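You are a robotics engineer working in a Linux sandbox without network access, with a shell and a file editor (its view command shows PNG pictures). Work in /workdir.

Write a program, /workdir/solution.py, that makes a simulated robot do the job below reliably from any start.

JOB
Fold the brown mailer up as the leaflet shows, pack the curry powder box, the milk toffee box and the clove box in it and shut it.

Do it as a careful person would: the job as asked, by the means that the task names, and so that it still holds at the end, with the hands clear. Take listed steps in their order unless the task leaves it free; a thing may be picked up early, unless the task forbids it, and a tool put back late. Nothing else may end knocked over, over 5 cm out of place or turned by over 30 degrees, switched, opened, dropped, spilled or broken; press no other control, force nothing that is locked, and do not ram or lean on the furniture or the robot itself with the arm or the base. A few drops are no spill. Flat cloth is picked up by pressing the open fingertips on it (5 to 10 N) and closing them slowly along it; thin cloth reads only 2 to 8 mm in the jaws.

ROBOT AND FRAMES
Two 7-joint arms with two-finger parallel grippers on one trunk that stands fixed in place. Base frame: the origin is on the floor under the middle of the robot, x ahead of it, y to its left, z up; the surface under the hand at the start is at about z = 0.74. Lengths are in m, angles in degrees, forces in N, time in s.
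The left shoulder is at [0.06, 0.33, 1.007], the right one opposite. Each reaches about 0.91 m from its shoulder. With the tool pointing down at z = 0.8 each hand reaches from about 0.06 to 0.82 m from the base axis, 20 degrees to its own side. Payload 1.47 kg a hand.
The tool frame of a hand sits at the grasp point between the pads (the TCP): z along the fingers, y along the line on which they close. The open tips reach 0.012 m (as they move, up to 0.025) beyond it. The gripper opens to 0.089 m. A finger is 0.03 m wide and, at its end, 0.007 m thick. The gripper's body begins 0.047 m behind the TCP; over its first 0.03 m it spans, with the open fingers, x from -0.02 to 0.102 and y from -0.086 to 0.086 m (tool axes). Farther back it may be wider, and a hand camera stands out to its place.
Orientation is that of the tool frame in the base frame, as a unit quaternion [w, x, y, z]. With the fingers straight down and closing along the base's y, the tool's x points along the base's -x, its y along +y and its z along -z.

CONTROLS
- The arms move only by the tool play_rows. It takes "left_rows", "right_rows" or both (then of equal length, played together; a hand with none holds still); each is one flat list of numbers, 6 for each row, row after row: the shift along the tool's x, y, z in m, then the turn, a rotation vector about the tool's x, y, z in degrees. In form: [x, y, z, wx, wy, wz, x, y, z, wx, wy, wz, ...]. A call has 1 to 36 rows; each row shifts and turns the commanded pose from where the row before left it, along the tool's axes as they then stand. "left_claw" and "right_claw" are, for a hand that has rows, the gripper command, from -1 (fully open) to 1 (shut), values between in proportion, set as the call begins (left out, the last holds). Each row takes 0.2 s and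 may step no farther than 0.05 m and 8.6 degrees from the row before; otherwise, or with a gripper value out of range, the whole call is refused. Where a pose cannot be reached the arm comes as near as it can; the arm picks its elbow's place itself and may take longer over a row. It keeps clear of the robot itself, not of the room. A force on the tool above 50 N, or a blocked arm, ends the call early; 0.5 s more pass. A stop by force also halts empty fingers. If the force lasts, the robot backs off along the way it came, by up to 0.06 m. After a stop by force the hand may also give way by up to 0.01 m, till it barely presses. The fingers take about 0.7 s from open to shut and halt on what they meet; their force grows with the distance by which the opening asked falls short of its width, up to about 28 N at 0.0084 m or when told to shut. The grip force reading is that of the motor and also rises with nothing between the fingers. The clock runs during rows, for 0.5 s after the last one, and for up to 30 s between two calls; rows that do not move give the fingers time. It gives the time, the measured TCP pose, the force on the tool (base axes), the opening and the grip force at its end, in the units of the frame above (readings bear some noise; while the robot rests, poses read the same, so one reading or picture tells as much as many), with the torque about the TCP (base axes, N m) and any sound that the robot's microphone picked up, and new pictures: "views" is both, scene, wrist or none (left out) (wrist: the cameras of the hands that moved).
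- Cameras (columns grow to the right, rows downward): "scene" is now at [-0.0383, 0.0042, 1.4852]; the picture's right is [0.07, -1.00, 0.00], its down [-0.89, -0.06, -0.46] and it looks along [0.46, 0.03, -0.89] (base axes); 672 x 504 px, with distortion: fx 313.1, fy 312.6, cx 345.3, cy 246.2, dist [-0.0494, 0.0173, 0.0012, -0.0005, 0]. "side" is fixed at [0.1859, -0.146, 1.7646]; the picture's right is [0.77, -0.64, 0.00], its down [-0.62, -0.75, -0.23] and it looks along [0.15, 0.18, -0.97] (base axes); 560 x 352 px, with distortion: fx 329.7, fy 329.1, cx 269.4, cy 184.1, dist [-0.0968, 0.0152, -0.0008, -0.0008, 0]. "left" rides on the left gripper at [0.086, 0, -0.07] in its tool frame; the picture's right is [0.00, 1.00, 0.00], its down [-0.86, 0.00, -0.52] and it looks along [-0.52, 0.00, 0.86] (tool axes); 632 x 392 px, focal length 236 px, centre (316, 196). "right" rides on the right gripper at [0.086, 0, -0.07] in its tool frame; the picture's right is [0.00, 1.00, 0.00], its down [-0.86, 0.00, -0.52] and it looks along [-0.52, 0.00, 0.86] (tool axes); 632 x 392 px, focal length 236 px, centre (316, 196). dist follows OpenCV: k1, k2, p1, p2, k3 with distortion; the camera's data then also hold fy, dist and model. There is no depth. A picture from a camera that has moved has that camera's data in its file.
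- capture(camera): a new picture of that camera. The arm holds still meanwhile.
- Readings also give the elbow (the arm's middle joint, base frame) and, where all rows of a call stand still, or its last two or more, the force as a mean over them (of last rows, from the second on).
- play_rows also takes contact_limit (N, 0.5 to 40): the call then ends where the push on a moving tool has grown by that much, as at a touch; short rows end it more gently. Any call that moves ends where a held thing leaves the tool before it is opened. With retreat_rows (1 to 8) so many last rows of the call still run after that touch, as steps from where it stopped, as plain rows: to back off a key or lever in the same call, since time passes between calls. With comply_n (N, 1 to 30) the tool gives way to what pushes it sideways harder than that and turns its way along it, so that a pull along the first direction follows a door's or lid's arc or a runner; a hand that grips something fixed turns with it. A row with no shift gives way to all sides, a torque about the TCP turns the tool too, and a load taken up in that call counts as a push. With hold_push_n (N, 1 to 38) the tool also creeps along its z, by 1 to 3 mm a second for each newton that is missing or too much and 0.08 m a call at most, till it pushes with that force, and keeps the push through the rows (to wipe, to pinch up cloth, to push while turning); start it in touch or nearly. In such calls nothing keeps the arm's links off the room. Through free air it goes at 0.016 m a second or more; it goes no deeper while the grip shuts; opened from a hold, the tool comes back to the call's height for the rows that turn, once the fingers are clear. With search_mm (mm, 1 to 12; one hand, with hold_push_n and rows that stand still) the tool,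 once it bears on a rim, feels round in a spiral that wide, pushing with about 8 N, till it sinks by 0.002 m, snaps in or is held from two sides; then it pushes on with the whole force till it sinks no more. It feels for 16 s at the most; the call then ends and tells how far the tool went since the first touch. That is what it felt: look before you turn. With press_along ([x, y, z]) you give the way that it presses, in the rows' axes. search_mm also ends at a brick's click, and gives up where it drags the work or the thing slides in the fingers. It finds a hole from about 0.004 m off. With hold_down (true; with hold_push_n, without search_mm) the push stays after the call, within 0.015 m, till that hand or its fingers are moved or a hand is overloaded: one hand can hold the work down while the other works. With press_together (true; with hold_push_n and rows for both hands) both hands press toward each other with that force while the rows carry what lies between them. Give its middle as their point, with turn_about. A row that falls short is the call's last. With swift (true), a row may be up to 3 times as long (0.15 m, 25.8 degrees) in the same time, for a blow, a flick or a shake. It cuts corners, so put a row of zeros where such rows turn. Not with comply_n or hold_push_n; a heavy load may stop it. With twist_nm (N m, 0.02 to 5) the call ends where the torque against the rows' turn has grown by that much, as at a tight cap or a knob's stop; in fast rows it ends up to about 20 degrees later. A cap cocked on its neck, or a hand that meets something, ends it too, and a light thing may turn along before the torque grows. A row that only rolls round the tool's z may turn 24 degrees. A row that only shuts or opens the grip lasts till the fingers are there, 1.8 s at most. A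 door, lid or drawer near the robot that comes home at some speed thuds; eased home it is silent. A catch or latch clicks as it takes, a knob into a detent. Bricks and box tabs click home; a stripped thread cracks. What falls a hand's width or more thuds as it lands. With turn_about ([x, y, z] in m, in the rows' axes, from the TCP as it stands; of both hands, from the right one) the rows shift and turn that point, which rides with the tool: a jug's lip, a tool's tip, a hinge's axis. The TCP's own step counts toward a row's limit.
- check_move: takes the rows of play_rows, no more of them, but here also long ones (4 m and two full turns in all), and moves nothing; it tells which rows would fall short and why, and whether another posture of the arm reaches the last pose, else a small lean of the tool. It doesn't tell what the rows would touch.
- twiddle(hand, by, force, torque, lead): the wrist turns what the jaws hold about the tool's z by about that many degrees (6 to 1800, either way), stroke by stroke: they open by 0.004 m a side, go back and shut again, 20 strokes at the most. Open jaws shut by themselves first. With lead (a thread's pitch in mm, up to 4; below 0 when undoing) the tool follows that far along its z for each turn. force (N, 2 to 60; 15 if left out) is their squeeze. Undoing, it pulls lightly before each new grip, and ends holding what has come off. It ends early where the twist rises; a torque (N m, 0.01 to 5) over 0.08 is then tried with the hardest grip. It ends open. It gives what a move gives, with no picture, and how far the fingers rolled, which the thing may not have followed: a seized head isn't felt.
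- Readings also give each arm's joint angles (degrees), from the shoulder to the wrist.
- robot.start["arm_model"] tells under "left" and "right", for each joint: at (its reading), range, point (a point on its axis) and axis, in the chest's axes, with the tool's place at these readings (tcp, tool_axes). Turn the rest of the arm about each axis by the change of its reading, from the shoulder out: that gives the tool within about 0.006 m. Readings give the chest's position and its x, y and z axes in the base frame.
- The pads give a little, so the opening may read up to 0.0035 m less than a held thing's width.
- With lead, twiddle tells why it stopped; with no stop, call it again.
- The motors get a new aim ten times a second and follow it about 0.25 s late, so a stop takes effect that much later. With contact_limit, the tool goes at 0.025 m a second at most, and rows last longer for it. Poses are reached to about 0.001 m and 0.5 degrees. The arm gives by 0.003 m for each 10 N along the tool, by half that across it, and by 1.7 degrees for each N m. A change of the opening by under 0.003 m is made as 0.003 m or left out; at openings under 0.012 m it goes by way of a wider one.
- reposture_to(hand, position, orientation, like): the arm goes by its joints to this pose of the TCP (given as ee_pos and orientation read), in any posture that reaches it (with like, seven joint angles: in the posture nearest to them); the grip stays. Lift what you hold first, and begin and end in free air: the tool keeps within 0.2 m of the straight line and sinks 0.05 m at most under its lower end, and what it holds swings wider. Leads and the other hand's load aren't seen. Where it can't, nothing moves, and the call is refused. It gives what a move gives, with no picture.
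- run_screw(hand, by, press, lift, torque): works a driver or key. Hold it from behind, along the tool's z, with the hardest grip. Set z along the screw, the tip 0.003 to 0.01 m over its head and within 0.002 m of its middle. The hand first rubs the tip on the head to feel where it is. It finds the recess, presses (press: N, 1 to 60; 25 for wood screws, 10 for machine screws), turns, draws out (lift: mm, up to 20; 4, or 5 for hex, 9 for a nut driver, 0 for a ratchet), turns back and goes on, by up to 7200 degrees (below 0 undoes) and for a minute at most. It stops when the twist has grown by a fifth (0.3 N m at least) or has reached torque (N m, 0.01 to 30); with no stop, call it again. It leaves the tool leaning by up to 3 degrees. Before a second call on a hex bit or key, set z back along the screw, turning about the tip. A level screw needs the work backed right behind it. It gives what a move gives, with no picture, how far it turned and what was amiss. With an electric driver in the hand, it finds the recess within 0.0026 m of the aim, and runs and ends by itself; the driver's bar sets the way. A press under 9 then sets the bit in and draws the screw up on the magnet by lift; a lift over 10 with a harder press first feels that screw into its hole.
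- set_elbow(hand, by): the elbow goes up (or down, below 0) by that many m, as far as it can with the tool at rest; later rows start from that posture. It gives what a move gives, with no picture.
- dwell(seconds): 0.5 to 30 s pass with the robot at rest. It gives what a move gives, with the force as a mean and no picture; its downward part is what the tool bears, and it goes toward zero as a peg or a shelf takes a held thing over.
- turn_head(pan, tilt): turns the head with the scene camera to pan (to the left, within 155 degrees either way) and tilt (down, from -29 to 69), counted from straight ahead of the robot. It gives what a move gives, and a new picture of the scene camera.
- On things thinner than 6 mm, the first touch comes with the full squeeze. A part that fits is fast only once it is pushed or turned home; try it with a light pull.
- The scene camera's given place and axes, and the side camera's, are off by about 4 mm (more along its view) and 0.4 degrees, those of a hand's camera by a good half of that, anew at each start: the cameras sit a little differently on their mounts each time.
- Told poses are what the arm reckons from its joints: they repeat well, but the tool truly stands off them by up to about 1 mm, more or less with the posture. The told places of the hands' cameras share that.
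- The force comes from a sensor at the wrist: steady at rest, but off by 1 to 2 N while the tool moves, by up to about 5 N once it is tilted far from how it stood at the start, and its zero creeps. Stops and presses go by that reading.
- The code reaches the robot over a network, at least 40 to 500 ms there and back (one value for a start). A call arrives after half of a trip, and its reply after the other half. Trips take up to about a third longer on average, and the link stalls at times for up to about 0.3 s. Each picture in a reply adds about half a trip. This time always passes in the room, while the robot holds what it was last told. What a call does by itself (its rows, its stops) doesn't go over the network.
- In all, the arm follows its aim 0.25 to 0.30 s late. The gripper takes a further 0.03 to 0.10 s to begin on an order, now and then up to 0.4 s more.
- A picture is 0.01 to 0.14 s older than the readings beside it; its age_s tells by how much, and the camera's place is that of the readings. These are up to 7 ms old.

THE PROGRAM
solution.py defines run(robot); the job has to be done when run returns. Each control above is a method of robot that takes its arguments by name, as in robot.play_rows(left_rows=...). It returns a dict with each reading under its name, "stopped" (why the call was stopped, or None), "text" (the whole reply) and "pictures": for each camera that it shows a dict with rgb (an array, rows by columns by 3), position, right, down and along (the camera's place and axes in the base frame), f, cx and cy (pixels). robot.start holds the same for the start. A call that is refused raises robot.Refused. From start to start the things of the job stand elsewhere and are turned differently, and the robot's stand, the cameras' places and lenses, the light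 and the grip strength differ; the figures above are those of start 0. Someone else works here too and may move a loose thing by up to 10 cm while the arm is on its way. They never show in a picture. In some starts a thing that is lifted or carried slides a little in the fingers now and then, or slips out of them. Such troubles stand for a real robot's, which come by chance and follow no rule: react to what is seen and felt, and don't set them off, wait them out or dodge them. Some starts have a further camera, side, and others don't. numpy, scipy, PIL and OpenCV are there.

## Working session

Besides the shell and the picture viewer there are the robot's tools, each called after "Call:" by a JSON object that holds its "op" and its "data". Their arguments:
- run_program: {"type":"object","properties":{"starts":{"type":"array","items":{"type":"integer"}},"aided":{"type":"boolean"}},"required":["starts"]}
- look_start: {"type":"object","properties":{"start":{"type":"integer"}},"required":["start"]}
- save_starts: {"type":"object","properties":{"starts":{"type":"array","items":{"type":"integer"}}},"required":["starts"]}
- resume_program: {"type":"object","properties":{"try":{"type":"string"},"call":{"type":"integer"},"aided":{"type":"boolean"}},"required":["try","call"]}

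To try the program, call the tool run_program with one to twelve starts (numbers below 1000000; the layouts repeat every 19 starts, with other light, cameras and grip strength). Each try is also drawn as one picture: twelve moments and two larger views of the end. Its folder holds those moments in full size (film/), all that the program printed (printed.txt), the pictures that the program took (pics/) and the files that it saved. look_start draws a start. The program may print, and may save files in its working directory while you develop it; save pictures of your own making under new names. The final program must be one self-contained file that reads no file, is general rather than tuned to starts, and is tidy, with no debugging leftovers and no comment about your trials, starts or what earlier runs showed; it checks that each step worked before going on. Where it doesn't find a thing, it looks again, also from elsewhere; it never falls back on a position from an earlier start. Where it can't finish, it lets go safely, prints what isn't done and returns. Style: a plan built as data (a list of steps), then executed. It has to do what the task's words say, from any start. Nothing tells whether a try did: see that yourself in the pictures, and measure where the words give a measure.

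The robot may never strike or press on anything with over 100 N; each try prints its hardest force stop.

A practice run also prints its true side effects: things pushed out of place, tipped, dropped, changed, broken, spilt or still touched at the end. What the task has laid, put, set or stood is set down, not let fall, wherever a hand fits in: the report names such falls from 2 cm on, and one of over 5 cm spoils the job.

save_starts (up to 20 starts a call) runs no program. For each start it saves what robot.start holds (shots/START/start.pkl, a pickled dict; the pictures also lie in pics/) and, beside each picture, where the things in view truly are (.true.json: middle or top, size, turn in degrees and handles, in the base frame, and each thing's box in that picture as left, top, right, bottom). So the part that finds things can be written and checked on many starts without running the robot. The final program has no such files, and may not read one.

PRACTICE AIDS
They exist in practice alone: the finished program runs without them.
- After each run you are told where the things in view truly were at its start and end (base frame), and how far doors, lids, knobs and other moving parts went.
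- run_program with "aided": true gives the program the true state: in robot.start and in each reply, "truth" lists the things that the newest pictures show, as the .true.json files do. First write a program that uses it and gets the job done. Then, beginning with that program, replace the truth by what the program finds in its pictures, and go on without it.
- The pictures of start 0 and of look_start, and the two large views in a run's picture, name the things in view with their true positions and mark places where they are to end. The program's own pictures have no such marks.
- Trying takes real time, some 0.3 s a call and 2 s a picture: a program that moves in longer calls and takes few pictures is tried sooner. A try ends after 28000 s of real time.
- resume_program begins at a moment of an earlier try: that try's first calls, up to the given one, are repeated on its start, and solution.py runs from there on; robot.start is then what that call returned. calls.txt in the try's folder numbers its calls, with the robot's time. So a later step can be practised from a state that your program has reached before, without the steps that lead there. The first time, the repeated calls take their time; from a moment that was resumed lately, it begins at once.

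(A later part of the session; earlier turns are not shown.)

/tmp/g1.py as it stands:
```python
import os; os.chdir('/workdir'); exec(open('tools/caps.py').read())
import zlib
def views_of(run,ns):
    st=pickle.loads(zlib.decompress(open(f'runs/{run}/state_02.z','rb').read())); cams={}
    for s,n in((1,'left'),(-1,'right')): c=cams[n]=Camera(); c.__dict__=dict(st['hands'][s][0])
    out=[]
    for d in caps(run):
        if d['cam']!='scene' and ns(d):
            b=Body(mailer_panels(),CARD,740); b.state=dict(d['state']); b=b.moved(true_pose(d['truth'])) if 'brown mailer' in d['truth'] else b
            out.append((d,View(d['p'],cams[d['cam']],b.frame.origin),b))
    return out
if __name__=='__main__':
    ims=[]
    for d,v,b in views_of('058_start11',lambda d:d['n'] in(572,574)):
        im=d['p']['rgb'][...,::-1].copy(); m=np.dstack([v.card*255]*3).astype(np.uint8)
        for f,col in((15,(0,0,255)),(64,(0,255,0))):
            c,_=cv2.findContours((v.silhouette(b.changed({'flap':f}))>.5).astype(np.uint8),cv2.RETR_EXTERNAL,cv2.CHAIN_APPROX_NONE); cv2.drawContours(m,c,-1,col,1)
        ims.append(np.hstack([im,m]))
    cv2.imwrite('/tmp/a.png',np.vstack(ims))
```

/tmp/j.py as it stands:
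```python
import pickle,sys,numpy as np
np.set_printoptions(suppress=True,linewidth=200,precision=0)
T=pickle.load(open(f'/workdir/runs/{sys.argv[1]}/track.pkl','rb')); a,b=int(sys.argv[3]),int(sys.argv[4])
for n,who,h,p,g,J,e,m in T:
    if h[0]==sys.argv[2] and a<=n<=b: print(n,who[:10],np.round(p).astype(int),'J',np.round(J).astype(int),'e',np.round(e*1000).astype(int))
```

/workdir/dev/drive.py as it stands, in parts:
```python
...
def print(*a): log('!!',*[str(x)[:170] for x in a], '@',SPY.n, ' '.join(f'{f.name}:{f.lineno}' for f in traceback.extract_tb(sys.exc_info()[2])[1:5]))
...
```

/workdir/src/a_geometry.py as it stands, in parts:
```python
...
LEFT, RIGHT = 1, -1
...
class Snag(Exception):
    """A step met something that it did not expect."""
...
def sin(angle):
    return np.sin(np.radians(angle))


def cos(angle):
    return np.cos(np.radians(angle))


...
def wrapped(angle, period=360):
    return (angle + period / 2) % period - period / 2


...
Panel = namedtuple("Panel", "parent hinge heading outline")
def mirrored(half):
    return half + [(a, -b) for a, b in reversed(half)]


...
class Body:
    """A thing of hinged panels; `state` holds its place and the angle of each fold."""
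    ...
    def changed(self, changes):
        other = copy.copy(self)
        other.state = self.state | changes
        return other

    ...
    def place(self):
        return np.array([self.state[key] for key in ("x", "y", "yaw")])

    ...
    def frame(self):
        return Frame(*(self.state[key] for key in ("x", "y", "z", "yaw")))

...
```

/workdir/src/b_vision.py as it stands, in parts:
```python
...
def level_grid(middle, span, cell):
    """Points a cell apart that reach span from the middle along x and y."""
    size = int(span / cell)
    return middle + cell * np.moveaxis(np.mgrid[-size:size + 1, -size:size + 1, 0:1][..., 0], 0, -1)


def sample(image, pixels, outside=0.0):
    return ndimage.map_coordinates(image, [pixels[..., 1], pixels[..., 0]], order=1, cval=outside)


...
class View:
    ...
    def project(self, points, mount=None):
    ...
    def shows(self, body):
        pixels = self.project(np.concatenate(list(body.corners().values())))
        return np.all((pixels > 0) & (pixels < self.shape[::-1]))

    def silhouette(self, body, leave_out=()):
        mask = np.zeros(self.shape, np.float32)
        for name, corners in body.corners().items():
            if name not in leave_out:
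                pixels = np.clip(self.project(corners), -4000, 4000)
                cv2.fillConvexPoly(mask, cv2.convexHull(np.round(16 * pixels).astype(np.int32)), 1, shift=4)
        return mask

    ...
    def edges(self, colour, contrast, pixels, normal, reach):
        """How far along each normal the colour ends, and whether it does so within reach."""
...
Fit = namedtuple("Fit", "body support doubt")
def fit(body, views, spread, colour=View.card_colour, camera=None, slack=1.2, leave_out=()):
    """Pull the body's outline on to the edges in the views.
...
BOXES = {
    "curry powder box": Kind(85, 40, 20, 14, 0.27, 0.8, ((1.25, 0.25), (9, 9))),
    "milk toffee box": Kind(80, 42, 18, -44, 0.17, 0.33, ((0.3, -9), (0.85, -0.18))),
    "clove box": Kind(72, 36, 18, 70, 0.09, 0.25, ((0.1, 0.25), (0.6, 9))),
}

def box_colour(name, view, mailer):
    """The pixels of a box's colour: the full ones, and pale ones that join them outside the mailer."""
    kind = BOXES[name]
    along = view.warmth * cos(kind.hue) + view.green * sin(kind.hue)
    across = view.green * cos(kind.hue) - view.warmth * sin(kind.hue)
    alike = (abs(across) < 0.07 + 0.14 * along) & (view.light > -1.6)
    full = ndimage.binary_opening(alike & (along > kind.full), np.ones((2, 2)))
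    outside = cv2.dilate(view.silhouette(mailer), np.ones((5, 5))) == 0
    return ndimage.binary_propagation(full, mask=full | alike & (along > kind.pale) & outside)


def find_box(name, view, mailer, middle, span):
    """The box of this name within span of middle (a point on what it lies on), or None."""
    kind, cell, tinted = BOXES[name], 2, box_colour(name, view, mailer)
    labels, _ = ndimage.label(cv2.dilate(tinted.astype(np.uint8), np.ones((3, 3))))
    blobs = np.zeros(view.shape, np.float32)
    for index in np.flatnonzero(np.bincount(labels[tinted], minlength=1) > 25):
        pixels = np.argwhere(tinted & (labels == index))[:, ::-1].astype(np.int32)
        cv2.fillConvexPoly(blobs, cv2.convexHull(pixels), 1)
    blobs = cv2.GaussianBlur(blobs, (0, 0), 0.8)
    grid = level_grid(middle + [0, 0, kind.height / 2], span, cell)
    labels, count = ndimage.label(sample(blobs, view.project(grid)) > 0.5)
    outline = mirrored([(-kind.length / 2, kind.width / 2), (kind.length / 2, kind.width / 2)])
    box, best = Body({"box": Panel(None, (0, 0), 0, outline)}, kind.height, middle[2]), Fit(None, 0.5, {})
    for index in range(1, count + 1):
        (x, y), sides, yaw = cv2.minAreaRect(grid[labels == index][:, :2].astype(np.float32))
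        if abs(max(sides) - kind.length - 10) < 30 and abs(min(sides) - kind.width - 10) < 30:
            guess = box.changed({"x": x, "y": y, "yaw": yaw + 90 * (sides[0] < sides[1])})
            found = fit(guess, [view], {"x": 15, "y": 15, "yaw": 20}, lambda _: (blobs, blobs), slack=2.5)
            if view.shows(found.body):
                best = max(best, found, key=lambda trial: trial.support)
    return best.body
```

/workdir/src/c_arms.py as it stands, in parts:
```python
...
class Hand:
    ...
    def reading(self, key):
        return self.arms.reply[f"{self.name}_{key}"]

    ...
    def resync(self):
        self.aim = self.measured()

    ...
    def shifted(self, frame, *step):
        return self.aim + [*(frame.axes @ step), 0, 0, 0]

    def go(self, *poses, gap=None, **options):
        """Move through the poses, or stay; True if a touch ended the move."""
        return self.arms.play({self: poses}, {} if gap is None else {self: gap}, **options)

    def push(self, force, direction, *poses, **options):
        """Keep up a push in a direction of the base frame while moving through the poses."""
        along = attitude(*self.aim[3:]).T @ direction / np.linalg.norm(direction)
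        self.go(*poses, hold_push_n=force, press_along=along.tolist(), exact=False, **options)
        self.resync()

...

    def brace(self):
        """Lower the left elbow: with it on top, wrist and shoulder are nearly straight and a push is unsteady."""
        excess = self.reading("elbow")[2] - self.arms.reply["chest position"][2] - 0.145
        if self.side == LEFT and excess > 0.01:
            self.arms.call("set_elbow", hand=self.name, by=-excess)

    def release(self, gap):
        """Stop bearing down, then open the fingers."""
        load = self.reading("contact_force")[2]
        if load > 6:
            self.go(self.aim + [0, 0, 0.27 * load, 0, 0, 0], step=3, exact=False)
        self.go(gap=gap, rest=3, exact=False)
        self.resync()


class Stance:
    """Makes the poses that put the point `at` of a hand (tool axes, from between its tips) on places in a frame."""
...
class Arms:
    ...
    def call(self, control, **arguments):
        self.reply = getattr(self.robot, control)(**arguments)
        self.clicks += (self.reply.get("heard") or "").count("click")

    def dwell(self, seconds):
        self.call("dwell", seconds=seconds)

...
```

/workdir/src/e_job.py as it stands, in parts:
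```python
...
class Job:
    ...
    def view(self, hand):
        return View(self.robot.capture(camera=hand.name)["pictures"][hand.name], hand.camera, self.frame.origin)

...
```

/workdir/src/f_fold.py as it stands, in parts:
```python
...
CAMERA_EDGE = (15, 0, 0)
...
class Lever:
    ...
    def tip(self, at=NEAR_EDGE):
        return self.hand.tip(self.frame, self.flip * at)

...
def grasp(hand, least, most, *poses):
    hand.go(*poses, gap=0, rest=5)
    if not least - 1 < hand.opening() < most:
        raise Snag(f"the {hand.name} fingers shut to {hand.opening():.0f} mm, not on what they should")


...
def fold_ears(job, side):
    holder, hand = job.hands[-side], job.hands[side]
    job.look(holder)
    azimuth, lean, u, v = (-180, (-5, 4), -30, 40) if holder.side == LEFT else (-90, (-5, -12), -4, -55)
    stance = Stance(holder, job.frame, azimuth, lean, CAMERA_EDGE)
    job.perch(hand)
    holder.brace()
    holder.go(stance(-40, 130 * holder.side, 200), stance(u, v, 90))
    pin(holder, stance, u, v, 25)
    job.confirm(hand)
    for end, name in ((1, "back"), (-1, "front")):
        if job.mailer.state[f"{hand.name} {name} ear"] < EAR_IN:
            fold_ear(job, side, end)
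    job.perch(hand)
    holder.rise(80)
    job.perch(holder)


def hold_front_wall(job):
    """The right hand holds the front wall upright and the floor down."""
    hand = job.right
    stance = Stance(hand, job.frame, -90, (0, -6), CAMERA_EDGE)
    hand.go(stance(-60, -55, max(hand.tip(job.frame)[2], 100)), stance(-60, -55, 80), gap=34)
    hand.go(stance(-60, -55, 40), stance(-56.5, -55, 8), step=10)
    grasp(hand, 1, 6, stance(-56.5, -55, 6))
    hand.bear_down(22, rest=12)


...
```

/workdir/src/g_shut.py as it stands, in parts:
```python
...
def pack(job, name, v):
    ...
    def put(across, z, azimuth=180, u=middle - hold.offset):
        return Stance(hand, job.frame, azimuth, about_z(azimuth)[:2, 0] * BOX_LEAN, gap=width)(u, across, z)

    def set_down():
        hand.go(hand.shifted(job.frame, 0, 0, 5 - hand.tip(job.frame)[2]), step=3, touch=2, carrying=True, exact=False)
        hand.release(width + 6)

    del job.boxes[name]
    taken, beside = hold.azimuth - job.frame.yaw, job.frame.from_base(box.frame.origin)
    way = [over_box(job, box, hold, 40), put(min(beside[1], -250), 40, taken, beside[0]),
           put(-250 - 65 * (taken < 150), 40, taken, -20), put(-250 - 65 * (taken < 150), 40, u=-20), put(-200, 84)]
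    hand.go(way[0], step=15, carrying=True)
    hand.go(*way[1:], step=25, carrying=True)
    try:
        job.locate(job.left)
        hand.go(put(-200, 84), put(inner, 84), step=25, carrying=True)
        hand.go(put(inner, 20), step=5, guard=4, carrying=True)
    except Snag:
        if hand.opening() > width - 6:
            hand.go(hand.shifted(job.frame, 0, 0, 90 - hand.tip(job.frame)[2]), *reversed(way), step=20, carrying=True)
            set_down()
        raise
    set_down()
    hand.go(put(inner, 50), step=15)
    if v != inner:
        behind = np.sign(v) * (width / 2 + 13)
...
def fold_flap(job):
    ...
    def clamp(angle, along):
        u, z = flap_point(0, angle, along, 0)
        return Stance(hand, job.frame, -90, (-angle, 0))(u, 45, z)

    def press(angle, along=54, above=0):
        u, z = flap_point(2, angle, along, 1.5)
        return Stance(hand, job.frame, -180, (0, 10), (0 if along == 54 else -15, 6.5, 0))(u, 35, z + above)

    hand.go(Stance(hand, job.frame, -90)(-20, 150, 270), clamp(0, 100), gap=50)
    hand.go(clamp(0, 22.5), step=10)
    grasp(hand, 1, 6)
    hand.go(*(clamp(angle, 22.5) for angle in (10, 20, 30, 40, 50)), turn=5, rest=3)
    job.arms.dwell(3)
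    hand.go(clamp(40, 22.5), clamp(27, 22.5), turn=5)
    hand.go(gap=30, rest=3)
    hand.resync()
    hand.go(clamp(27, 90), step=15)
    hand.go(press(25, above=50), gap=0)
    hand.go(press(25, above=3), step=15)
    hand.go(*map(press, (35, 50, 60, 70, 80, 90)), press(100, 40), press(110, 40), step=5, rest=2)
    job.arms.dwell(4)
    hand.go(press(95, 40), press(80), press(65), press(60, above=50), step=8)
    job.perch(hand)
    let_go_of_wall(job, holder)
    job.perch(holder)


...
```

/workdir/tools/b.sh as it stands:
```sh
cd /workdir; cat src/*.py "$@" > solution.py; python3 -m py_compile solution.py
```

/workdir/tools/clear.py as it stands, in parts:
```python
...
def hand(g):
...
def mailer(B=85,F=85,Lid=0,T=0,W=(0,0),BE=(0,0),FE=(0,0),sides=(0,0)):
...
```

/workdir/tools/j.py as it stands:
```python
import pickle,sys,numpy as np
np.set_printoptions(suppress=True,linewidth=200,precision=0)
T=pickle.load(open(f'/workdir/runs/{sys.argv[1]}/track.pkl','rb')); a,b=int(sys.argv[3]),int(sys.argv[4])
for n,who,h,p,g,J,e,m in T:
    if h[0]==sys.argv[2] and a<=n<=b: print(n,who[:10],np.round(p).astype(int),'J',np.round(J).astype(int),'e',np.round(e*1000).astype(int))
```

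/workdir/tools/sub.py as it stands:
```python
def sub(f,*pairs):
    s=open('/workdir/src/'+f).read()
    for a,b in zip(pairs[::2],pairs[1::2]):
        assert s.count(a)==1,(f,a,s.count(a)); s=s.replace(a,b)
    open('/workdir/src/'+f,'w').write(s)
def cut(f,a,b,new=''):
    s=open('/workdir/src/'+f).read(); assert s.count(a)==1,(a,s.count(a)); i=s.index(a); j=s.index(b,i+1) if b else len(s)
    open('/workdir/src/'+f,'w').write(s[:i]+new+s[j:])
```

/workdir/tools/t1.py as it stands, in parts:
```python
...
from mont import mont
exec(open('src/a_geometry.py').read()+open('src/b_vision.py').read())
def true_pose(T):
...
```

View /tmp/a.png

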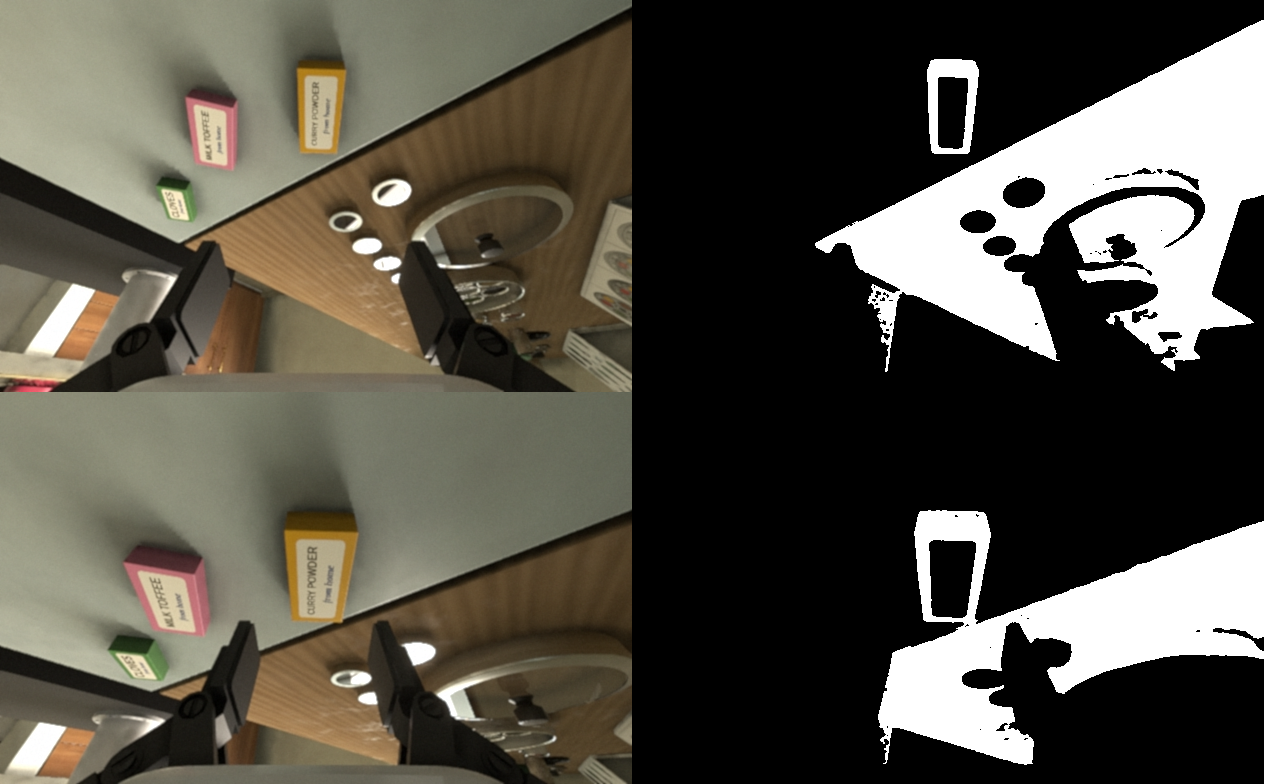

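```bash
cd /workdir && cat > /tmp/g3.py <<'EOF'
exec(open('/tmp/g1.py').read().split("if __name__")[0])
np.set_printoptions(precision=2,suppress=True)
import glob
kind=BOXES['curry powder box']
for run in sorted(glob.glob('runs/058_*')):
    run=os.path.basename(run)
    try: vs=views_of(run,lambda d:'pick_up' in d['who'] or 'survey' in d['who'])
    except Exception as e: print(run,e); continue
    rows=[];oth=[]
    for d,v,b in vs:
        t=d['truth'].get('curry powder box')
        if not t or abs(t['centre'][2]-.75)>.004: continue
        box=Body({"box":Panel(None,(0,0),0,mirrored([(-42.5,20),(42.5,20)]))},20,740).changed(dict(x=1000*t['centre'][0],y=1000*t['centre'][1],yaw=t['yaw']))
        if not v.shows(box): continue
        m=v.silhouette(box); inner=cv2.erode(m,np.ones((5,5)))>0; outer=cv2.dilate(m,np.ones((13,13)))==0
        along=v.warmth*cos(14)+v.green*sin(14); across=v.green*cos(14)-v.warmth*sin(14)
        if inner.sum()<100: continue
        a=along[inner]; rows.append([*np.percentile(a,[60,75,90]),np.median(across[inner][a>np.percentile(a,70)])])
        al=(abs(across)<0.07+0.14*along)&(v.light>-1.6)&outer&(along>.27)
        if al.sum()>2000: oth.append([*np.percentile(along[al],[50,90,99]),np.median(across[al])])
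    print(run,len(rows),np.min(rows,0),np.max(rows,0),'| other',np.max(oth,0) if oth else None)
EOF
python3 /tmp/g3.py; python3 tools/j.py 058_start2 r 100 215 | awk 'NR%3==0' | cut -c1-140 | head -30
```

```text
058_start0 4 [ 0.38  0.72  1.3  -0.02] [0.62 0.92 1.58 0.03] | other [ 0.47  0.64  0.87 -0.11]
058_start1 7 [0.55 1.15 1.64 0.03] [1.22 1.53 1.87 0.12] | other [ 0.52  0.61  0.82 -0.1 ]
058_start10 7 [ 0.34  0.61  1.26 -0.04] [0.8  1.09 1.57 0.05] | other [ 0.49  0.57  0.88 -0.1 ]
058_start11 7 [ 0.28  0.79  1.36 -0.01] [1.21 1.5  1.79 0.09] | other [ 0.5   0.56  0.84 -0.11]
058_start12 27 [0.42 1.04 1.54 0.02] [0.96 1.58 1.78 0.07] | other [ 0.52  0.58  0.74 -0.1 ]
058_start14 8 [ 0.48  0.58  0.6  -0.08] [1.01 1.51 1.74 0.09] | other [ 0.52  0.59  0.85 -0.1 ]
058_start16 5 [0.51 1.18 1.36 0.01] [0.93 1.55 1.71 0.07] | other [ 0.46  0.6   0.94 -0.08]
058_start2 5 [0.47 1.02 1.44 0.  ] [0.79 1.54 1.69 0.07] | other [ 0.48  0.61  0.95 -0.1 ]
058_start3 9 [ 0.32  0.65  1.16 -0.04] [1.24 1.53 1.81 0.1 ] | other [ 0.49  0.58  0.88 -0.1 ]
058_start4 7 [ 0.26  0.45  1.05 -0.06] [0.65 1.02 1.62 0.03] | other [ 0.5   0.63  0.91 -0.1 ]
058_start5 9 [ 0.34  0.8   1.16 -0.05] [0.89 1.49 1.8  0.09] | other [ 0.48  0.65  0.83 -0.11]
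058_start7 7 [ 0.38  0.67  1.07 -0.06] [0.74 1.21 1.71 0.05] | other [ 0.48  0.58  0.91 -0.1 ]
114 perch [ 271   79  964 -102    0    0] J [-36 -49  78 116  48  82 129] e [ -82 -161 1206]
121 grip_front [252 190 842  79  -2 -10] J [-48 -50 106 113  63  57 -49] e [ -59 -124 1186]
124 make_room [284 126 793  78  -2 -10] J [-50 -48 109 123  70  50 -61] e [ -50 -122 1190]
127 perch [300  15 964  78   0   0] J [-31 -42  71 124  41  76 -55] e [ -70 -193 1237]
141 fold_ear [384 -64 904 -17 -33 -32] J [-27 -62  74 160 115  48 -17] e [-141 -169 1156]
144 fold_ear [341  78 772 -42 -24 -37] J [-50 -48 114 139 144  34  -8] e [ -54 -122 1187]
147 fold_ear [303 -37 850 -35 -28 -30] J [ -8 -35  76 160 127  18 -11] e [ -88 -259 1255]
150 fold_ear [229  51 772 -57 -12  -8] J [-35 -31 113 145  58  21  86] e [ -51 -194 1247]
153 fold_ear [296  34 772 -57 -12  -8] J [-49 -31 116 142  60  21  74] e [ -15 -171 1247]
156 perch [298  14 964 180   0   0] J [  20  -11   34  128    7   62 -131] e [  36 -307 1303]
163 perch [297  15 965 180   0   0] J [ -24  -32   69  126   31   70 -150] e [ -47 -230 1266]
168 perch [ 349 -113 1085   78    0    0] J [-39 -46  50 117  33  95 -74] e [ -59 -182 1236]
174 fold_ears [ 334  114  856 -102   -7  -11] J [-47 -56  94 122  71  60 116] e [ -67 -115 1168]
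177 pin [ 334  113  770 -102   -7  -11] J [-53 -60 107 122  82  52 110] e [ -57  -90 1139]
197 perch [ 299   18  964 -102   -1    0] J [-35 -51  71 124  48  82 119] e [ -89 -165 1206]
208 grip_front [285 129 845  78  -2 -10] J [-44 -54  96 122  70  63 -60] e [ -78 -125 1173]
211 make_room [291 147 793  90   0 -10] J [-52 -56 106 117  75  59 -74] e [ -54 -100 1157]
214 perch [332  40 964  90   0   0] J [-45 -47  78 116  47  81 -72] e [ -52 -147 1214]
```

```bash
cd /workdir && grep -n "^==\|^!!\|ERR\|STOP" runs/058_start2/log.txt | cut -c1-200 | head -20; python3 tools/j.py 058_start2 r 215 240 | cut -c1-140 | head -30
```

```text
1:== 0 find the blank and the boxes n 0 t 0
17:== 1 raise the front wall n 22 t 45
55:== 2 raise the back wall n 61 t 133
103:109 raise_back_wall l[125.9 -34.6 48.9] F[0.3 -0.3 0.1] ERR[-4 1 -6 0 0 0] J[43 8 -20 135 6 43 8] (30)  
113:== 3 fold the right ears in n 118 t 285
166:== 4 fold the left ears in n 170 t 405
204:== 5 fold and lock the left wall n 205 t 498
222:223 hold_front_wall r[-40.5 -126.9 200. ] F[0.6 -0.4 0.2] g33.9 ERR[19 -84 119 0 0 6] J[-51 -75 68 113 68 103 100]  
223:!! fold and lock the left wall: the right hand did not get where it was sent @ 223 fold_left_wall:1231 hold_front_wall:1139 go:452 play:586
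244:243 hold_front_wall r[-42.6 -123.5 199.5] F[0.9 -0.3 0.1] g33.9 ERR[18 -81 118 0 0 6] J[-51 -74 68 112 67 103 101]  
245:!! fold and lock the left wall: the right hand did not get where it was sent @ 243 fold_left_wall:1231 hold_front_wall:1139 go:452 play:586
268:265 hold_front_wall r[-43.5 -115.9 200.4] F[0.5 -0.4 0.3] g33.9 ERR[17 -74 119 0 0 5] J[-51 -74 69 111 68 103 102]  
269:!! fold and lock the left wall: the right hand did not get where it was sent @ 265 fold_left_wall:1231 hold_front_wall:1139 go:452 play:586
286:== GAVE UP B=78 F=84 lBE=78 lFE=81 T=1
215 perch [ 352  -80 1084   90    0    0] J [-40 -43  54 114  34  94 -82] e [ -51 -183 1241]
217 perch [331  41 965 180   0   0] J [ -37  -23   82  118   25   67 -145] e [   5 -224 1280]
222 fold_left_ [308  59 965 -90   0   0] J [-51 -75  68 113  67 103 100] e [ -76  -83 1102]
223 hold_front [307  62 965 -90   0   0] J [-51 -75  68 113  68 103 100] e [ -76  -83 1102]
227 let_go [307  62 965 -90   0   0] J [-51 -75  68 113  68 103 100] e [ -76  -83 1102]
228 let_go [ 307   61 1035  -90    0    0] J [-54 -69  63 104  62 109 102] e [ -58  -88 1134]
229 let_go [ 307   61 1043  -90    0    0] J [-54 -68  62 103  61 110 102] e [ -56  -89 1138]
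230 perch [ 328   39 1043  -90    0    0] J [-57 -67  63 104  59 109  99] e [ -44  -87 1144]
231 perch [ 347  -82 1085  -90    0    0] J [-58 -63  52 112  49 110  84] e [ -37  -99 1168]
233 perch [ 327   39 1034  180    0    0] J [ -32  -24   74  110   23   78 -145] e [  -3 -231 1281]
238 perch [ 328   40 1034  180    0    0] J [ -32  -24   74  110   23   78 -145] e [  -2 -231 1281]
239 perch [328  39 964 180   0   0] J [ -36  -24   81  119   25   67 -146] e [   0 -224 1279]
```

```bash
cd /workdir && cat > /tmp/e2.py <<'EOF'
exec(open('tools/sub.py').read())
cut('c_arms.py','    def brace(self):','    def release','''    def brace(self):
        """Move the elbow: the left one down, as on top it makes a push unsteady; the right one up, off the neck."""
        height = self.reading("elbow")[2] - self.arms.reply["chest position"][2]
        by = min(0.145 - height, 0) if self.side == LEFT else max(0.2 - height, 0)
        if abs(by) > 0.01:
            self.arms.call("set_elbow", hand=self.name, by=by)

''')
sub('f_fold.py','''    holder.brace()
    holder.go(stance(-40, 130 * holder.side, 200), stance(u, v, 90))
''','''    holder.go(stance(-40, 130 * holder.side, 200))
    holder.brace()
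    holder.go(stance(u, v, 90))
''','''    stance = Stance(hand, job.frame, -90, (0, -6), CAMERA_EDGE)
    hand.go(''','''    stance = Stance(hand, job.frame, -90, (0, -6), CAMERA_EDGE)
    hand.brace()
    hand.go(''')
cut('b_vision.py','def box_colour(','def find_box','''def box_colours(name, view, mailer):
    """Two maps of a box's colour: its full pixels with all the pale ones that join them, and with the nearest only."""
    kind = BOXES[name]
    along = view.warmth * cos(kind.hue) + view.green * sin(kind.hue)
    across = view.green * cos(kind.hue) - view.warmth * sin(kind.hue)
    alike = (abs(across) < 0.07 + 0.14 * along) & (view.light > -1.6)
    full = ndimage.binary_opening(alike & (along > kind.full), np.ones((2, 2)))
    pale = alike & (along > kind.pale) & (cv2.dilate(view.silhouette(mailer), np.ones((5, 5))) == 0)
    return [ndimage.binary_dilation(full, iterations=reach, mask=pale) for reach in (0, 2)]


def filled(tinted):
    """Each patch of the map filled out to its hull, with soft edges."""
    labels, _ = ndimage.label(cv2.dilate(tinted.astype(np.uint8), np.ones((3, 3))))
    blobs = np.zeros(tinted.shape, np.float32)
    for index in np.flatnonzero(np.bincount(labels[tinted], minlength=1) > 25):
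        pixels = np.argwhere(tinted & (labels == index))[:, ::-1].astype(np.int32)
        cv2.fillConvexPoly(blobs, cv2.convexHull(pixels), 1)
    return cv2.GaussianBlur(blobs, (0, 0), 0.8)


''')
cut('b_vision.py','def find_box(',None,'''def find_box(name, view, mailer, middle, span):
    """The box of this name within span of middle (a point on what it lies on), or None."""
    kind = BOXES[name]
    grid = level_grid(middle + [0, 0, kind.height / 2], span, 2)
    outline = mirrored([(-kind.length / 2, kind.width / 2), (kind.length / 2, kind.width / 2)])
    box, best = Body({"box": Panel(None, (0, 0), 0, outline)}, kind.height, middle[2]), Fit(None, 0.5, {})
    for blobs in map(filled, box_colours(name, view, mailer)):
        labels, count = ndimage.label(sample(blobs, view.project(grid)) > 0.5)
        for index in range(1, count + 1):
            (x, y), sides, yaw = cv2.minAreaRect(grid[labels == index][:, :2].astype(np.float32))
            if abs(max(sides) - kind.length - 10) < 30 and abs(min(sides) - kind.width - 10) < 30:
                guess = box.changed({"x": x, "y": y, "yaw": yaw + 90 * (sides[0] < sides[1])})
                found = fit(guess, [view], {"x": 15, "y": 15, "yaw": 20}, lambda _: (blobs, blobs), slack=2.5)
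                if view.shows(found.body):
                    best = max(best, found, key=lambda trial: trial.support)
        if best.support > 0.85:
            break
    return best.body


''')
sub('g_shut.py','''    def set_down():
        hand.go(hand.shifted(job.frame, 0, 0, 5 - hand.tip(job.frame)[2]), step=3, touch=2, carrying=True, exact=False)
        hand.release(width + 6)
''','''    def lower():
        """Go down until the box touches, and give the height of the fingertips."""
        hand.go(hand.shifted(job.frame, 0, 0, 5 - hand.tip(job.frame)[2]), step=3, touch=2, carrying=True, exact=False)
        return hand.tip(job.frame)[2]
''','''        hand.go(put(inner, 20), step=5, guard=4, carrying=True)
''','''        hand.go(put(inner, 40), step=5, guard=4, carrying=True)
        if lower() > 27:
            raise Snag(f"the {name} does not go down into the tray")
''','''            set_down()
        raise
    set_down()
''','''            lower()
            hand.release(width + 6)
        raise
    if hand.tip(job.frame)[2] > 15:
        hand.push(9, [0, 0, -1], rest=8)
    hand.release(width + 6)
''')
cut('g_shut.py','    hand.go(Stance(hand, job.frame, -90)(-20, 150, 270), clamp','    hand.go(press(25, above=50), gap=0)','''    hand.go(Stance(hand, job.frame, -90)(-20, 150, 270), clamp(0, 100), gap=50)
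    if job.mailer.state["flap"] < 20:
        hand.go(clamp(0, 22.5), step=10)
        grasp(hand, 1, 6)
        hand.go(*(clamp(angle, 22.5) for angle in (10, 20, 30, 40, 50)), turn=5, rest=3)
        job.arms.dwell(3)
        hand.go(clamp(40, 22.5), clamp(27, 22.5), turn=5)
        hand.go(gap=30, rest=3)
        hand.resync()
        hand.go(clamp(27, 90), step=15)
''')
EOF
python3 /tmp/e2.py; sh tools/b.sh; cat > /tmp/g4.py <<'EOF'
exec(open('/tmp/g1.py').read().split("if __name__")[0])
np.set_printoptions(precision=1,suppress=True)
import glob
for run in ('058_start12','058_start3','058_start14','058_start4'):
    for name in BOXES:
        errs=[];miss=0
        for d,v,b in views_of(run,lambda d:'pick_up' in d['who'])[:14]:
            t=d['truth'].get(name)
            if not t or abs(t['centre'][2]-.75)>.004: continue
            K=BOXES[name]
            box=Body({"box":Panel(None,(0,0),0,mirrored([(-K.length/2,K.width/2),(K.length/2,K.width/2)]))},20,740).changed(dict(x=1000*t['centre'][0],y=1000*t['centre'][1],yaw=t['yaw']))
            if not v.shows(box): continue
            f=find_box(name,v,b,box.frame.origin,150)
            if f is None: miss+=1
            else: errs.append([*(f.place[:2]-box.place[:2]),wrapped(f.place[2]-t['yaw'],180)])
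        print(run,name,len(errs),'miss',miss,errs and np.abs(errs).max(0))
EOF
python3 /tmp/g4.py
```

```text
058_start12 curry powder box 14 miss 0 [2.  0.5 1.3]
058_start12 milk toffee box 14 miss 0 [4.7 1.3 0.6]
058_start12 clove box 9 miss 5 [6.8 0.8 1.7]
058_start3 curry powder box 4 miss 0 [0.2 1.4 1.1]
058_start3 milk toffee box 4 miss 0 [1.8 0.8 0.5]
058_start3 clove box 5 miss 1 [1.7 1.7 3. ]
058_start14 curry powder box 2 miss 1 [0.9 0.7 0.1]
058_start14 milk toffee box 3 miss 1 [1.2 1.8 0.5]
058_start14 clove box 5 miss 1 [0.9 1.7 0.9]
058_start4 curry powder box 2 miss 0 [0.8 1.4 0.1]
058_start4 milk toffee box 4 miss 0 [1.1 1.5 0.9]
058_start4 clove box 4 miss 0 [2.  1.6 1.4]
```

```bash
cd /workdir && sh tools/b.sh dev/hook.py dev/drive.py
```

```text
(no output)
```

Call:
{"op": "run_program", "data": {"starts": [0,2,3,4,6,8,9,12,13,15,17,18], "aided": true}}

```text
start 0: the program ran to its end; ended at 1370 s after 668 calls; force stops 0; side effects: none; picture: runs/059_start0/film.png
truly, at the start (base frame, m): brown mailer middle [0.329, 0.158, 0.741], turned -57.0 degrees; curry powder box middle [0.385, -0.202, 0.75], turned 142.0 degrees; brown mailer inside top [0.332, 0.16, 0.743], turned -57.0 degrees; milk toffee box middle [0.482, -0.196, 0.749], turned 102.0 degrees; clove box middle [0.242, -0.149, 0.749], turned -91.0 degrees; cup lid middle [0.567, -0.35, 0.746], turned 90.0 degrees; cup lid middle [0.485, -0.372, 0.746], turned 90.0 degrees; cup lid middle [0.481, -0.454, 0.746], turned 90.0 degrees; box cover middle [0.65, -0.502, 0.767], turned 90.0 degrees; cup lid middle [0.485, -0.535, 0.746], turned 90.0 degrees; brown mailer back wall middle [0.402, 0.205, 0.741], turned to -0.0 degrees (shut 90.0, open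 0.0); brown mailer lid middle [0.473, 0.252, 0.741], turned to -0.0 degrees (shut 90.0, open 0.0); brown mailer right back ear middle [0.465, 0.106, 0.741], turned to 0.0 degrees (shut 90.0, open 0.0); brown mailer right lid wing middle [0.532, 0.162, 0.741], turned to 0.0 degrees (shut 90.0, open 0.0); brown mailer right outer wall middle [0.398, 0.052, 0.741], turned to -0.0 degrees (shut 90.0, open 0.0); brown mailer left back ear middle [0.337, 0.303, 0.741], turned to 0.0 degrees (shut 90.0, open 0.0)
truly, at the end (base frame, m): brown mailer middle [0.469, 0.094, 0.741], turned -108.0 degrees; curry powder box middle [0.485, 0.153, 0.753], turned 163.0 degrees; brown mailer inside top [0.473, 0.093, 0.743], turned -108.0 degrees; milk toffee box middle [0.451, 0.036, 0.752], turned 162.0 degrees; clove box middle [0.47, 0.092, 0.752], turned -17.0 degrees; brown mailer left lid wing middle [0.491, 0.175, 0.816], turned to 91.2 degrees (shut 90.0, open 0.0); brown mailer right lid wing middle [0.44, 0.015, 0.816], turned to 90.9 degrees (shut 90.0, open 0.0); brown mailer tuck flap middle [0.411, 0.113, 0.859], turned to 49.4 degrees (shut 90.0, open 0.0); brown mailer left wall top middle [0.497, 0.183, 0.803], turned to 88.1 degrees (shut 90.0, open 0.0); brown mailer right wall top middle [0.441, 0.006, 0.803], turned to 85.0 degrees (shut 90.0, open 0.0); brown mailer lid middle [0.479, 0.091, 0.834], turned to 53.8 degrees (shut 90.0, open 0.0); brown mailer right outer wall middle [0.44, 0.003, 0.772], turned to 89.6 degrees (shut 90.0, open 0.0); brown mailer left outer wall middle [0.498, 0.186, 0.772], turned to 89.6 degrees (shut 90.0, open 0.0); brown mailer right front ear middle [0.411, 0.016, 0.77], turned to 89.5 degrees (shut 90.0, open 0.0);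 brown mailer right inner wall middle [0.442, 0.01, 0.773], turned to 94.3 degrees (shut 90.0, open 0.0); brown mailer left inner wall middle [0.496, 0.179, 0.773], turned to 91.2 degrees (shut 90.0, open 0.0)
truly, parts that move: brown mailer back wall turns from 90 (shut) to 0 (open) degrees: -0 at the start, -0 to 147.3 on the way, 91.2 at the end; brown mailer lid turns from 90 (shut) to 0 (open) degrees: -0 at the start, -1 to 86.6 on the way, 53.8 at the end; brown mailer right back ear turns from 90 (shut) to 0 (open) degrees: 0 at the start, -25.1 to 134.1 on the way, 89.5 at the end; brown mailer right lid wing turns from 90 (shut) to 0 (open) degrees: 0 at the start, -0.4 to 155.4 on the way, 90.9 at the end; brown mailer right outer wall turns from 90 (shut) to 0 (open) degrees: -0 at the start, -2.4 to 90.4 on the way, 89.6 at the end; brown mailer left back ear turns from 90 (shut) to 0 (open) degrees: 0 at the start, -25.1 to 134.9 on the way, 89.5 at the end; brown mailer left lid wing turns from 90 (shut) to 0 (open) degrees: 0 at the start, 0 to 155.8 on the way, 91.2 at the end; brown mailer right front ear turns from 90 (shut) to 0 (open) degrees: -0 at the start, -22.7 to 137.1 on the way, 89.5 at the end

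start 2: the program ran to its end; ended at 1508 s after 803 calls; force stops 0; side effects: none; picture: runs/059_start2/film.png
truly, at the start (base frame, m): brown mailer middle [0.31, 0.188, 0.741], turned -72.0 degrees; curry powder box middle [0.281, -0.125, 0.75], turned -23.0 degrees; brown mailer inside top [0.314, 0.189, 0.743], turned -72.0 degrees; milk toffee box middle [0.381, -0.119, 0.749], turned -111.0 degrees; clove box middle [0.472, -0.105, 0.749], turned 95.0 degrees; cup lid middle [0.567, -0.3, 0.746], turned 90.0 degrees; brown mailer tuck flap middle [0.551, 0.268, 0.741], turned to -0.0 degrees (shut 90.0, open 0.0); cup lid middle [0.485, -0.322, 0.746], turned 90.0 degrees; brown mailer lid middle [0.473, 0.243, 0.741], turned to -0.0 degrees (shut 90.0, open 0.0); cup lid middle [0.481, -0.404, 0.746], turned 90.0 degrees; brown mailer left lid wing middle [0.44, 0.344, 0.741], turned to 0.0 degrees (shut 90.0, open 0.0); box cover middle [0.65, -0.452, 0.767], turned 90.0 degrees; brown mailer right lid wing middle [0.508, 0.141, 0.741], turned to 0.0 degrees (shut 90.0, open 0.0); brown mailer back wall middle [0.392, 0.216, 0.741], turned to -0.0 degrees (shut 90.0, open 0.0); press spindle middle [0.495, 0.505, 0.789], turned 0.0 degrees; cup lid middle [0.485, -0.485, 0.746], turned 90.0 degrees
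truly, at the end (base frame, m): brown mailer middle [0.436, 0.155, 0.741], turned -92.0 degrees; curry powder box middle [0.442, 0.215, 0.753], turned -2.0 degrees; brown mailer inside top [0.44, 0.155, 0.743], turned -92.0 degrees; milk toffee box middle [0.434, 0.093, 0.752], turned 0.0 degrees; clove box middle [0.435, 0.155, 0.752], turned 179.0 degrees; brown mailer left lid wing middle [0.436, 0.24, 0.816], turned to 89.5 degrees (shut 90.0, open 0.0); brown mailer right lid wing middle [0.43, 0.07, 0.816], turned to 89.0 degrees (shut 90.0, open 0.0); brown mailer tuck flap middle [0.375, 0.157, 0.858], turned to 49.5 degrees (shut 90.0, open 0.0); brown mailer left wall top middle [0.439, 0.248, 0.803], turned to 88.7 degrees (shut 90.0, open 0.0); brown mailer right wall top middle [0.433, 0.062, 0.803], turned to 83.2 degrees (shut 90.0, open 0.0); brown mailer lid middle [0.446, 0.155, 0.834], turned to 53.8 degrees (shut 90.0, open 0.0); brown mailer left outer wall middle [0.439, 0.251, 0.772], turned to 89.6 degrees (shut 90.0, open 0.0); brown mailer right outer wall middle [0.433, 0.059, 0.772], turned to 89.6 degrees (shut 90.0, open 0.0); brown mailer right inner wall middle [0.433, 0.066, 0.773], turned to 96.1 degrees (shut 90.0, open 0.0); brown mailer left inner wall middle [0.439, 0.244, 0.773], turned to 90.6 degrees (shut 90.0, open 0.0); brown mailer left front ear middle [0.408, 0.249, 0.77], turned to 89.5 degrees (shut 90.0, open 0.0)
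truly, parts that move: brown mailer tuck flap turns from 90 (shut) to 0 (open) degrees: -0 at the start, -1 to 106.2 on the way, 49.5 at the end; brown mailer lid turns from 90 (shut) to 0 (open) degrees: -0 at the start, -0.1 to 86.6 on the way, 53.8 at the end; brown mailer left lid wing turns from 90 (shut) to 0 (open) degrees: 0 at the start, 0 to 153.1 on the way, 89.5 at the end; brown mailer right lid wing turns from 90 (shut) to 0 (open) degrees: 0 at the start, 0 to 153.3 on the way, 89 at the end; brown mailer back wall turns from 90 (shut) to 0 (open) degrees: -0 at the start, -0 to 146.3 on the way, 91.2 at the end; brown mailer left inner wall turns from 90 (shut) to 0 (open) degrees: 0 at the start, 0 to 109.9 on the way, 90.6 at the end; brown mailer right inner wall turns from 90 (shut) to 0 (open) degrees: 0 at the start, 0 to 109.6 on the way, 96.1 at the end; brown mailer left wall top turns from 90 (shut) to 0 (open) degrees: 0 at the start, 0 to 99.2 on the way, 88.7 at the end

start 3: the program ran to its end; ended at 1513 s after 686 calls; force stops 0; side effects: none; picture: runs/059_start3/film.png
truly, at the start (base frame, m): brown mailer middle [0.341, 0.214, 0.741], turned -70.0 degrees; curry powder box middle [0.281, -0.033, 0.75], turned -108.0 degrees; brown mailer inside top [0.345, 0.215, 0.743], turned -70.0 degrees; milk toffee box middle [0.473, -0.087, 0.749], turned 85.0 degrees; clove box middle [0.355, -0.175, 0.749], turned 33.0 degrees; brown mailer right inner wall middle [0.407, 0.032, 0.741], turned to 0.0 degrees (shut 90.0, open 0.0); brown mailer back wall middle [0.423, 0.243, 0.741], turned to -0.0 degrees (shut 90.0, open 0.0); brown mailer right wall top middle [0.396, 0.063, 0.741], turned to 0.0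 degrees (shut 90.0, open 0.0); brown mailer right back ear middle [0.462, 0.132, 0.741], turned to 0.0 degrees (shut 90.0, open 0.0); cup lid middle [0.485, -0.322, 0.746], turned 90.0 degrees; brown mailer lid middle [0.504, 0.272, 0.741], turned to -0.0 degrees (shut 90.0, open 0.0); brown mailer right outer wall middle [0.384, 0.095, 0.741], turned to -0.0 degrees (shut 90.0, open 0.0); cup lid middle [0.567, -0.3, 0.746], turned 90.0 degrees; brown mailer right lid wing middle [0.54, 0.172, 0.741], turned to 0.0 degrees (shut 90.0, open 0.0); brown mailer left back ear middle [0.382, 0.353, 0.741], turned to 0.0 degrees (shut 90.0, open 0.0); brown mailer front wall middle [0.26, 0.185, 0.741], turned to 0.0 degrees (shut 90.0, open 0.0)
truly, at the end (base frame, m): brown mailer middle [0.434, 0.155, 0.741], turned -107.0 degrees; curry powder box middle [0.45, 0.213, 0.753], turned -15.0 degrees; brown mailer inside top [0.438, 0.153, 0.743], turned -107.0 degrees; milk toffee box middle [0.418, 0.097, 0.752], turned 167.0 degrees; clove box middle [0.433, 0.155, 0.752], turned 164.0 degrees; brown mailer left lid wing middle [0.456, 0.237, 0.816], turned to 88.8 degrees (shut 90.0, open 0.0); brown mailer right lid wing middle [0.407, 0.075, 0.816], turned to 89.5 degrees (shut 90.0, open 0.0); brown mailer tuck flap middle [0.376, 0.172, 0.859], turned to 49.6 degrees (shut 90.0, open 0.0); brown mailer left wall top middle [0.461, 0.243, 0.803], turned to 84.7 degrees (shut 90.0, open 0.0); brown mailer right wall top middle [0.407, 0.066, 0.803], turned to 85.4 degrees (shut 90.0, open 0.0); brown mailer lid middle [0.444, 0.152, 0.834], turned to 53.7 degrees (shut 90.0, open 0.0); brown mailer left outer wall middle [0.462, 0.246, 0.772], turned to 89.6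 degrees (shut 90.0, open 0.0); brown mailer left inner wall middle [0.46, 0.24, 0.773], turned to 94.6 degrees (shut 90.0, open 0.0); brown mailer right outer wall middle [0.406, 0.063, 0.772], turned to 89.6 degrees (shut 90.0, open 0.0); brown mailer left front ear middle [0.432, 0.252, 0.77], turned to 89.5 degrees (shut 90.0, open 0.0); brown mailer right front ear middle [0.378, 0.075, 0.77], turned to 89.5 degrees (shut 90.0, open 0.0)
truly, parts that move: brown mailer right inner wall turns from 90 (shut) to 0 (open) degrees: 0 at the start, 0 to 105.8 on the way, 93.9 at the end; brown mailer back wall turns from 90 (shut) to 0 (open) degrees: -0 at the start, -0.1 to 146.2 on the way, 91.2 at the end; brown mailer right wall top turns from 90 (shut) to 0 (open) degrees: 0 at the start, -1.1 to 98.8 on the way, 85.4 at the end; brown mailer right back ear turns from 90 (shut) to 0 (open) degrees: 0 at the start, -22.6 to 133.6 on the way, 89.5 at the end; brown mailer lid turns from 90 (shut) to 0 (open) degrees: -0 at the start, -1 to 86.7 on the way, 53.7 at the end; brown mailer right outer wall turns from 90 (shut) to 0 (open) degrees: -0 at the start, -3.1 to 90.4 on the way, 89.6 at the end; brown mailer right lid wing turns from 90 (shut) to 0 (open) degrees: 0 at the start, -0.7 to 152.9 on the way, 89.5 at the end; brown mailer left back ear turns from 90 (shut) to 0 (open) degrees: 0 at the start, -22.6 to 132.4 on the way, 89.5 at the end
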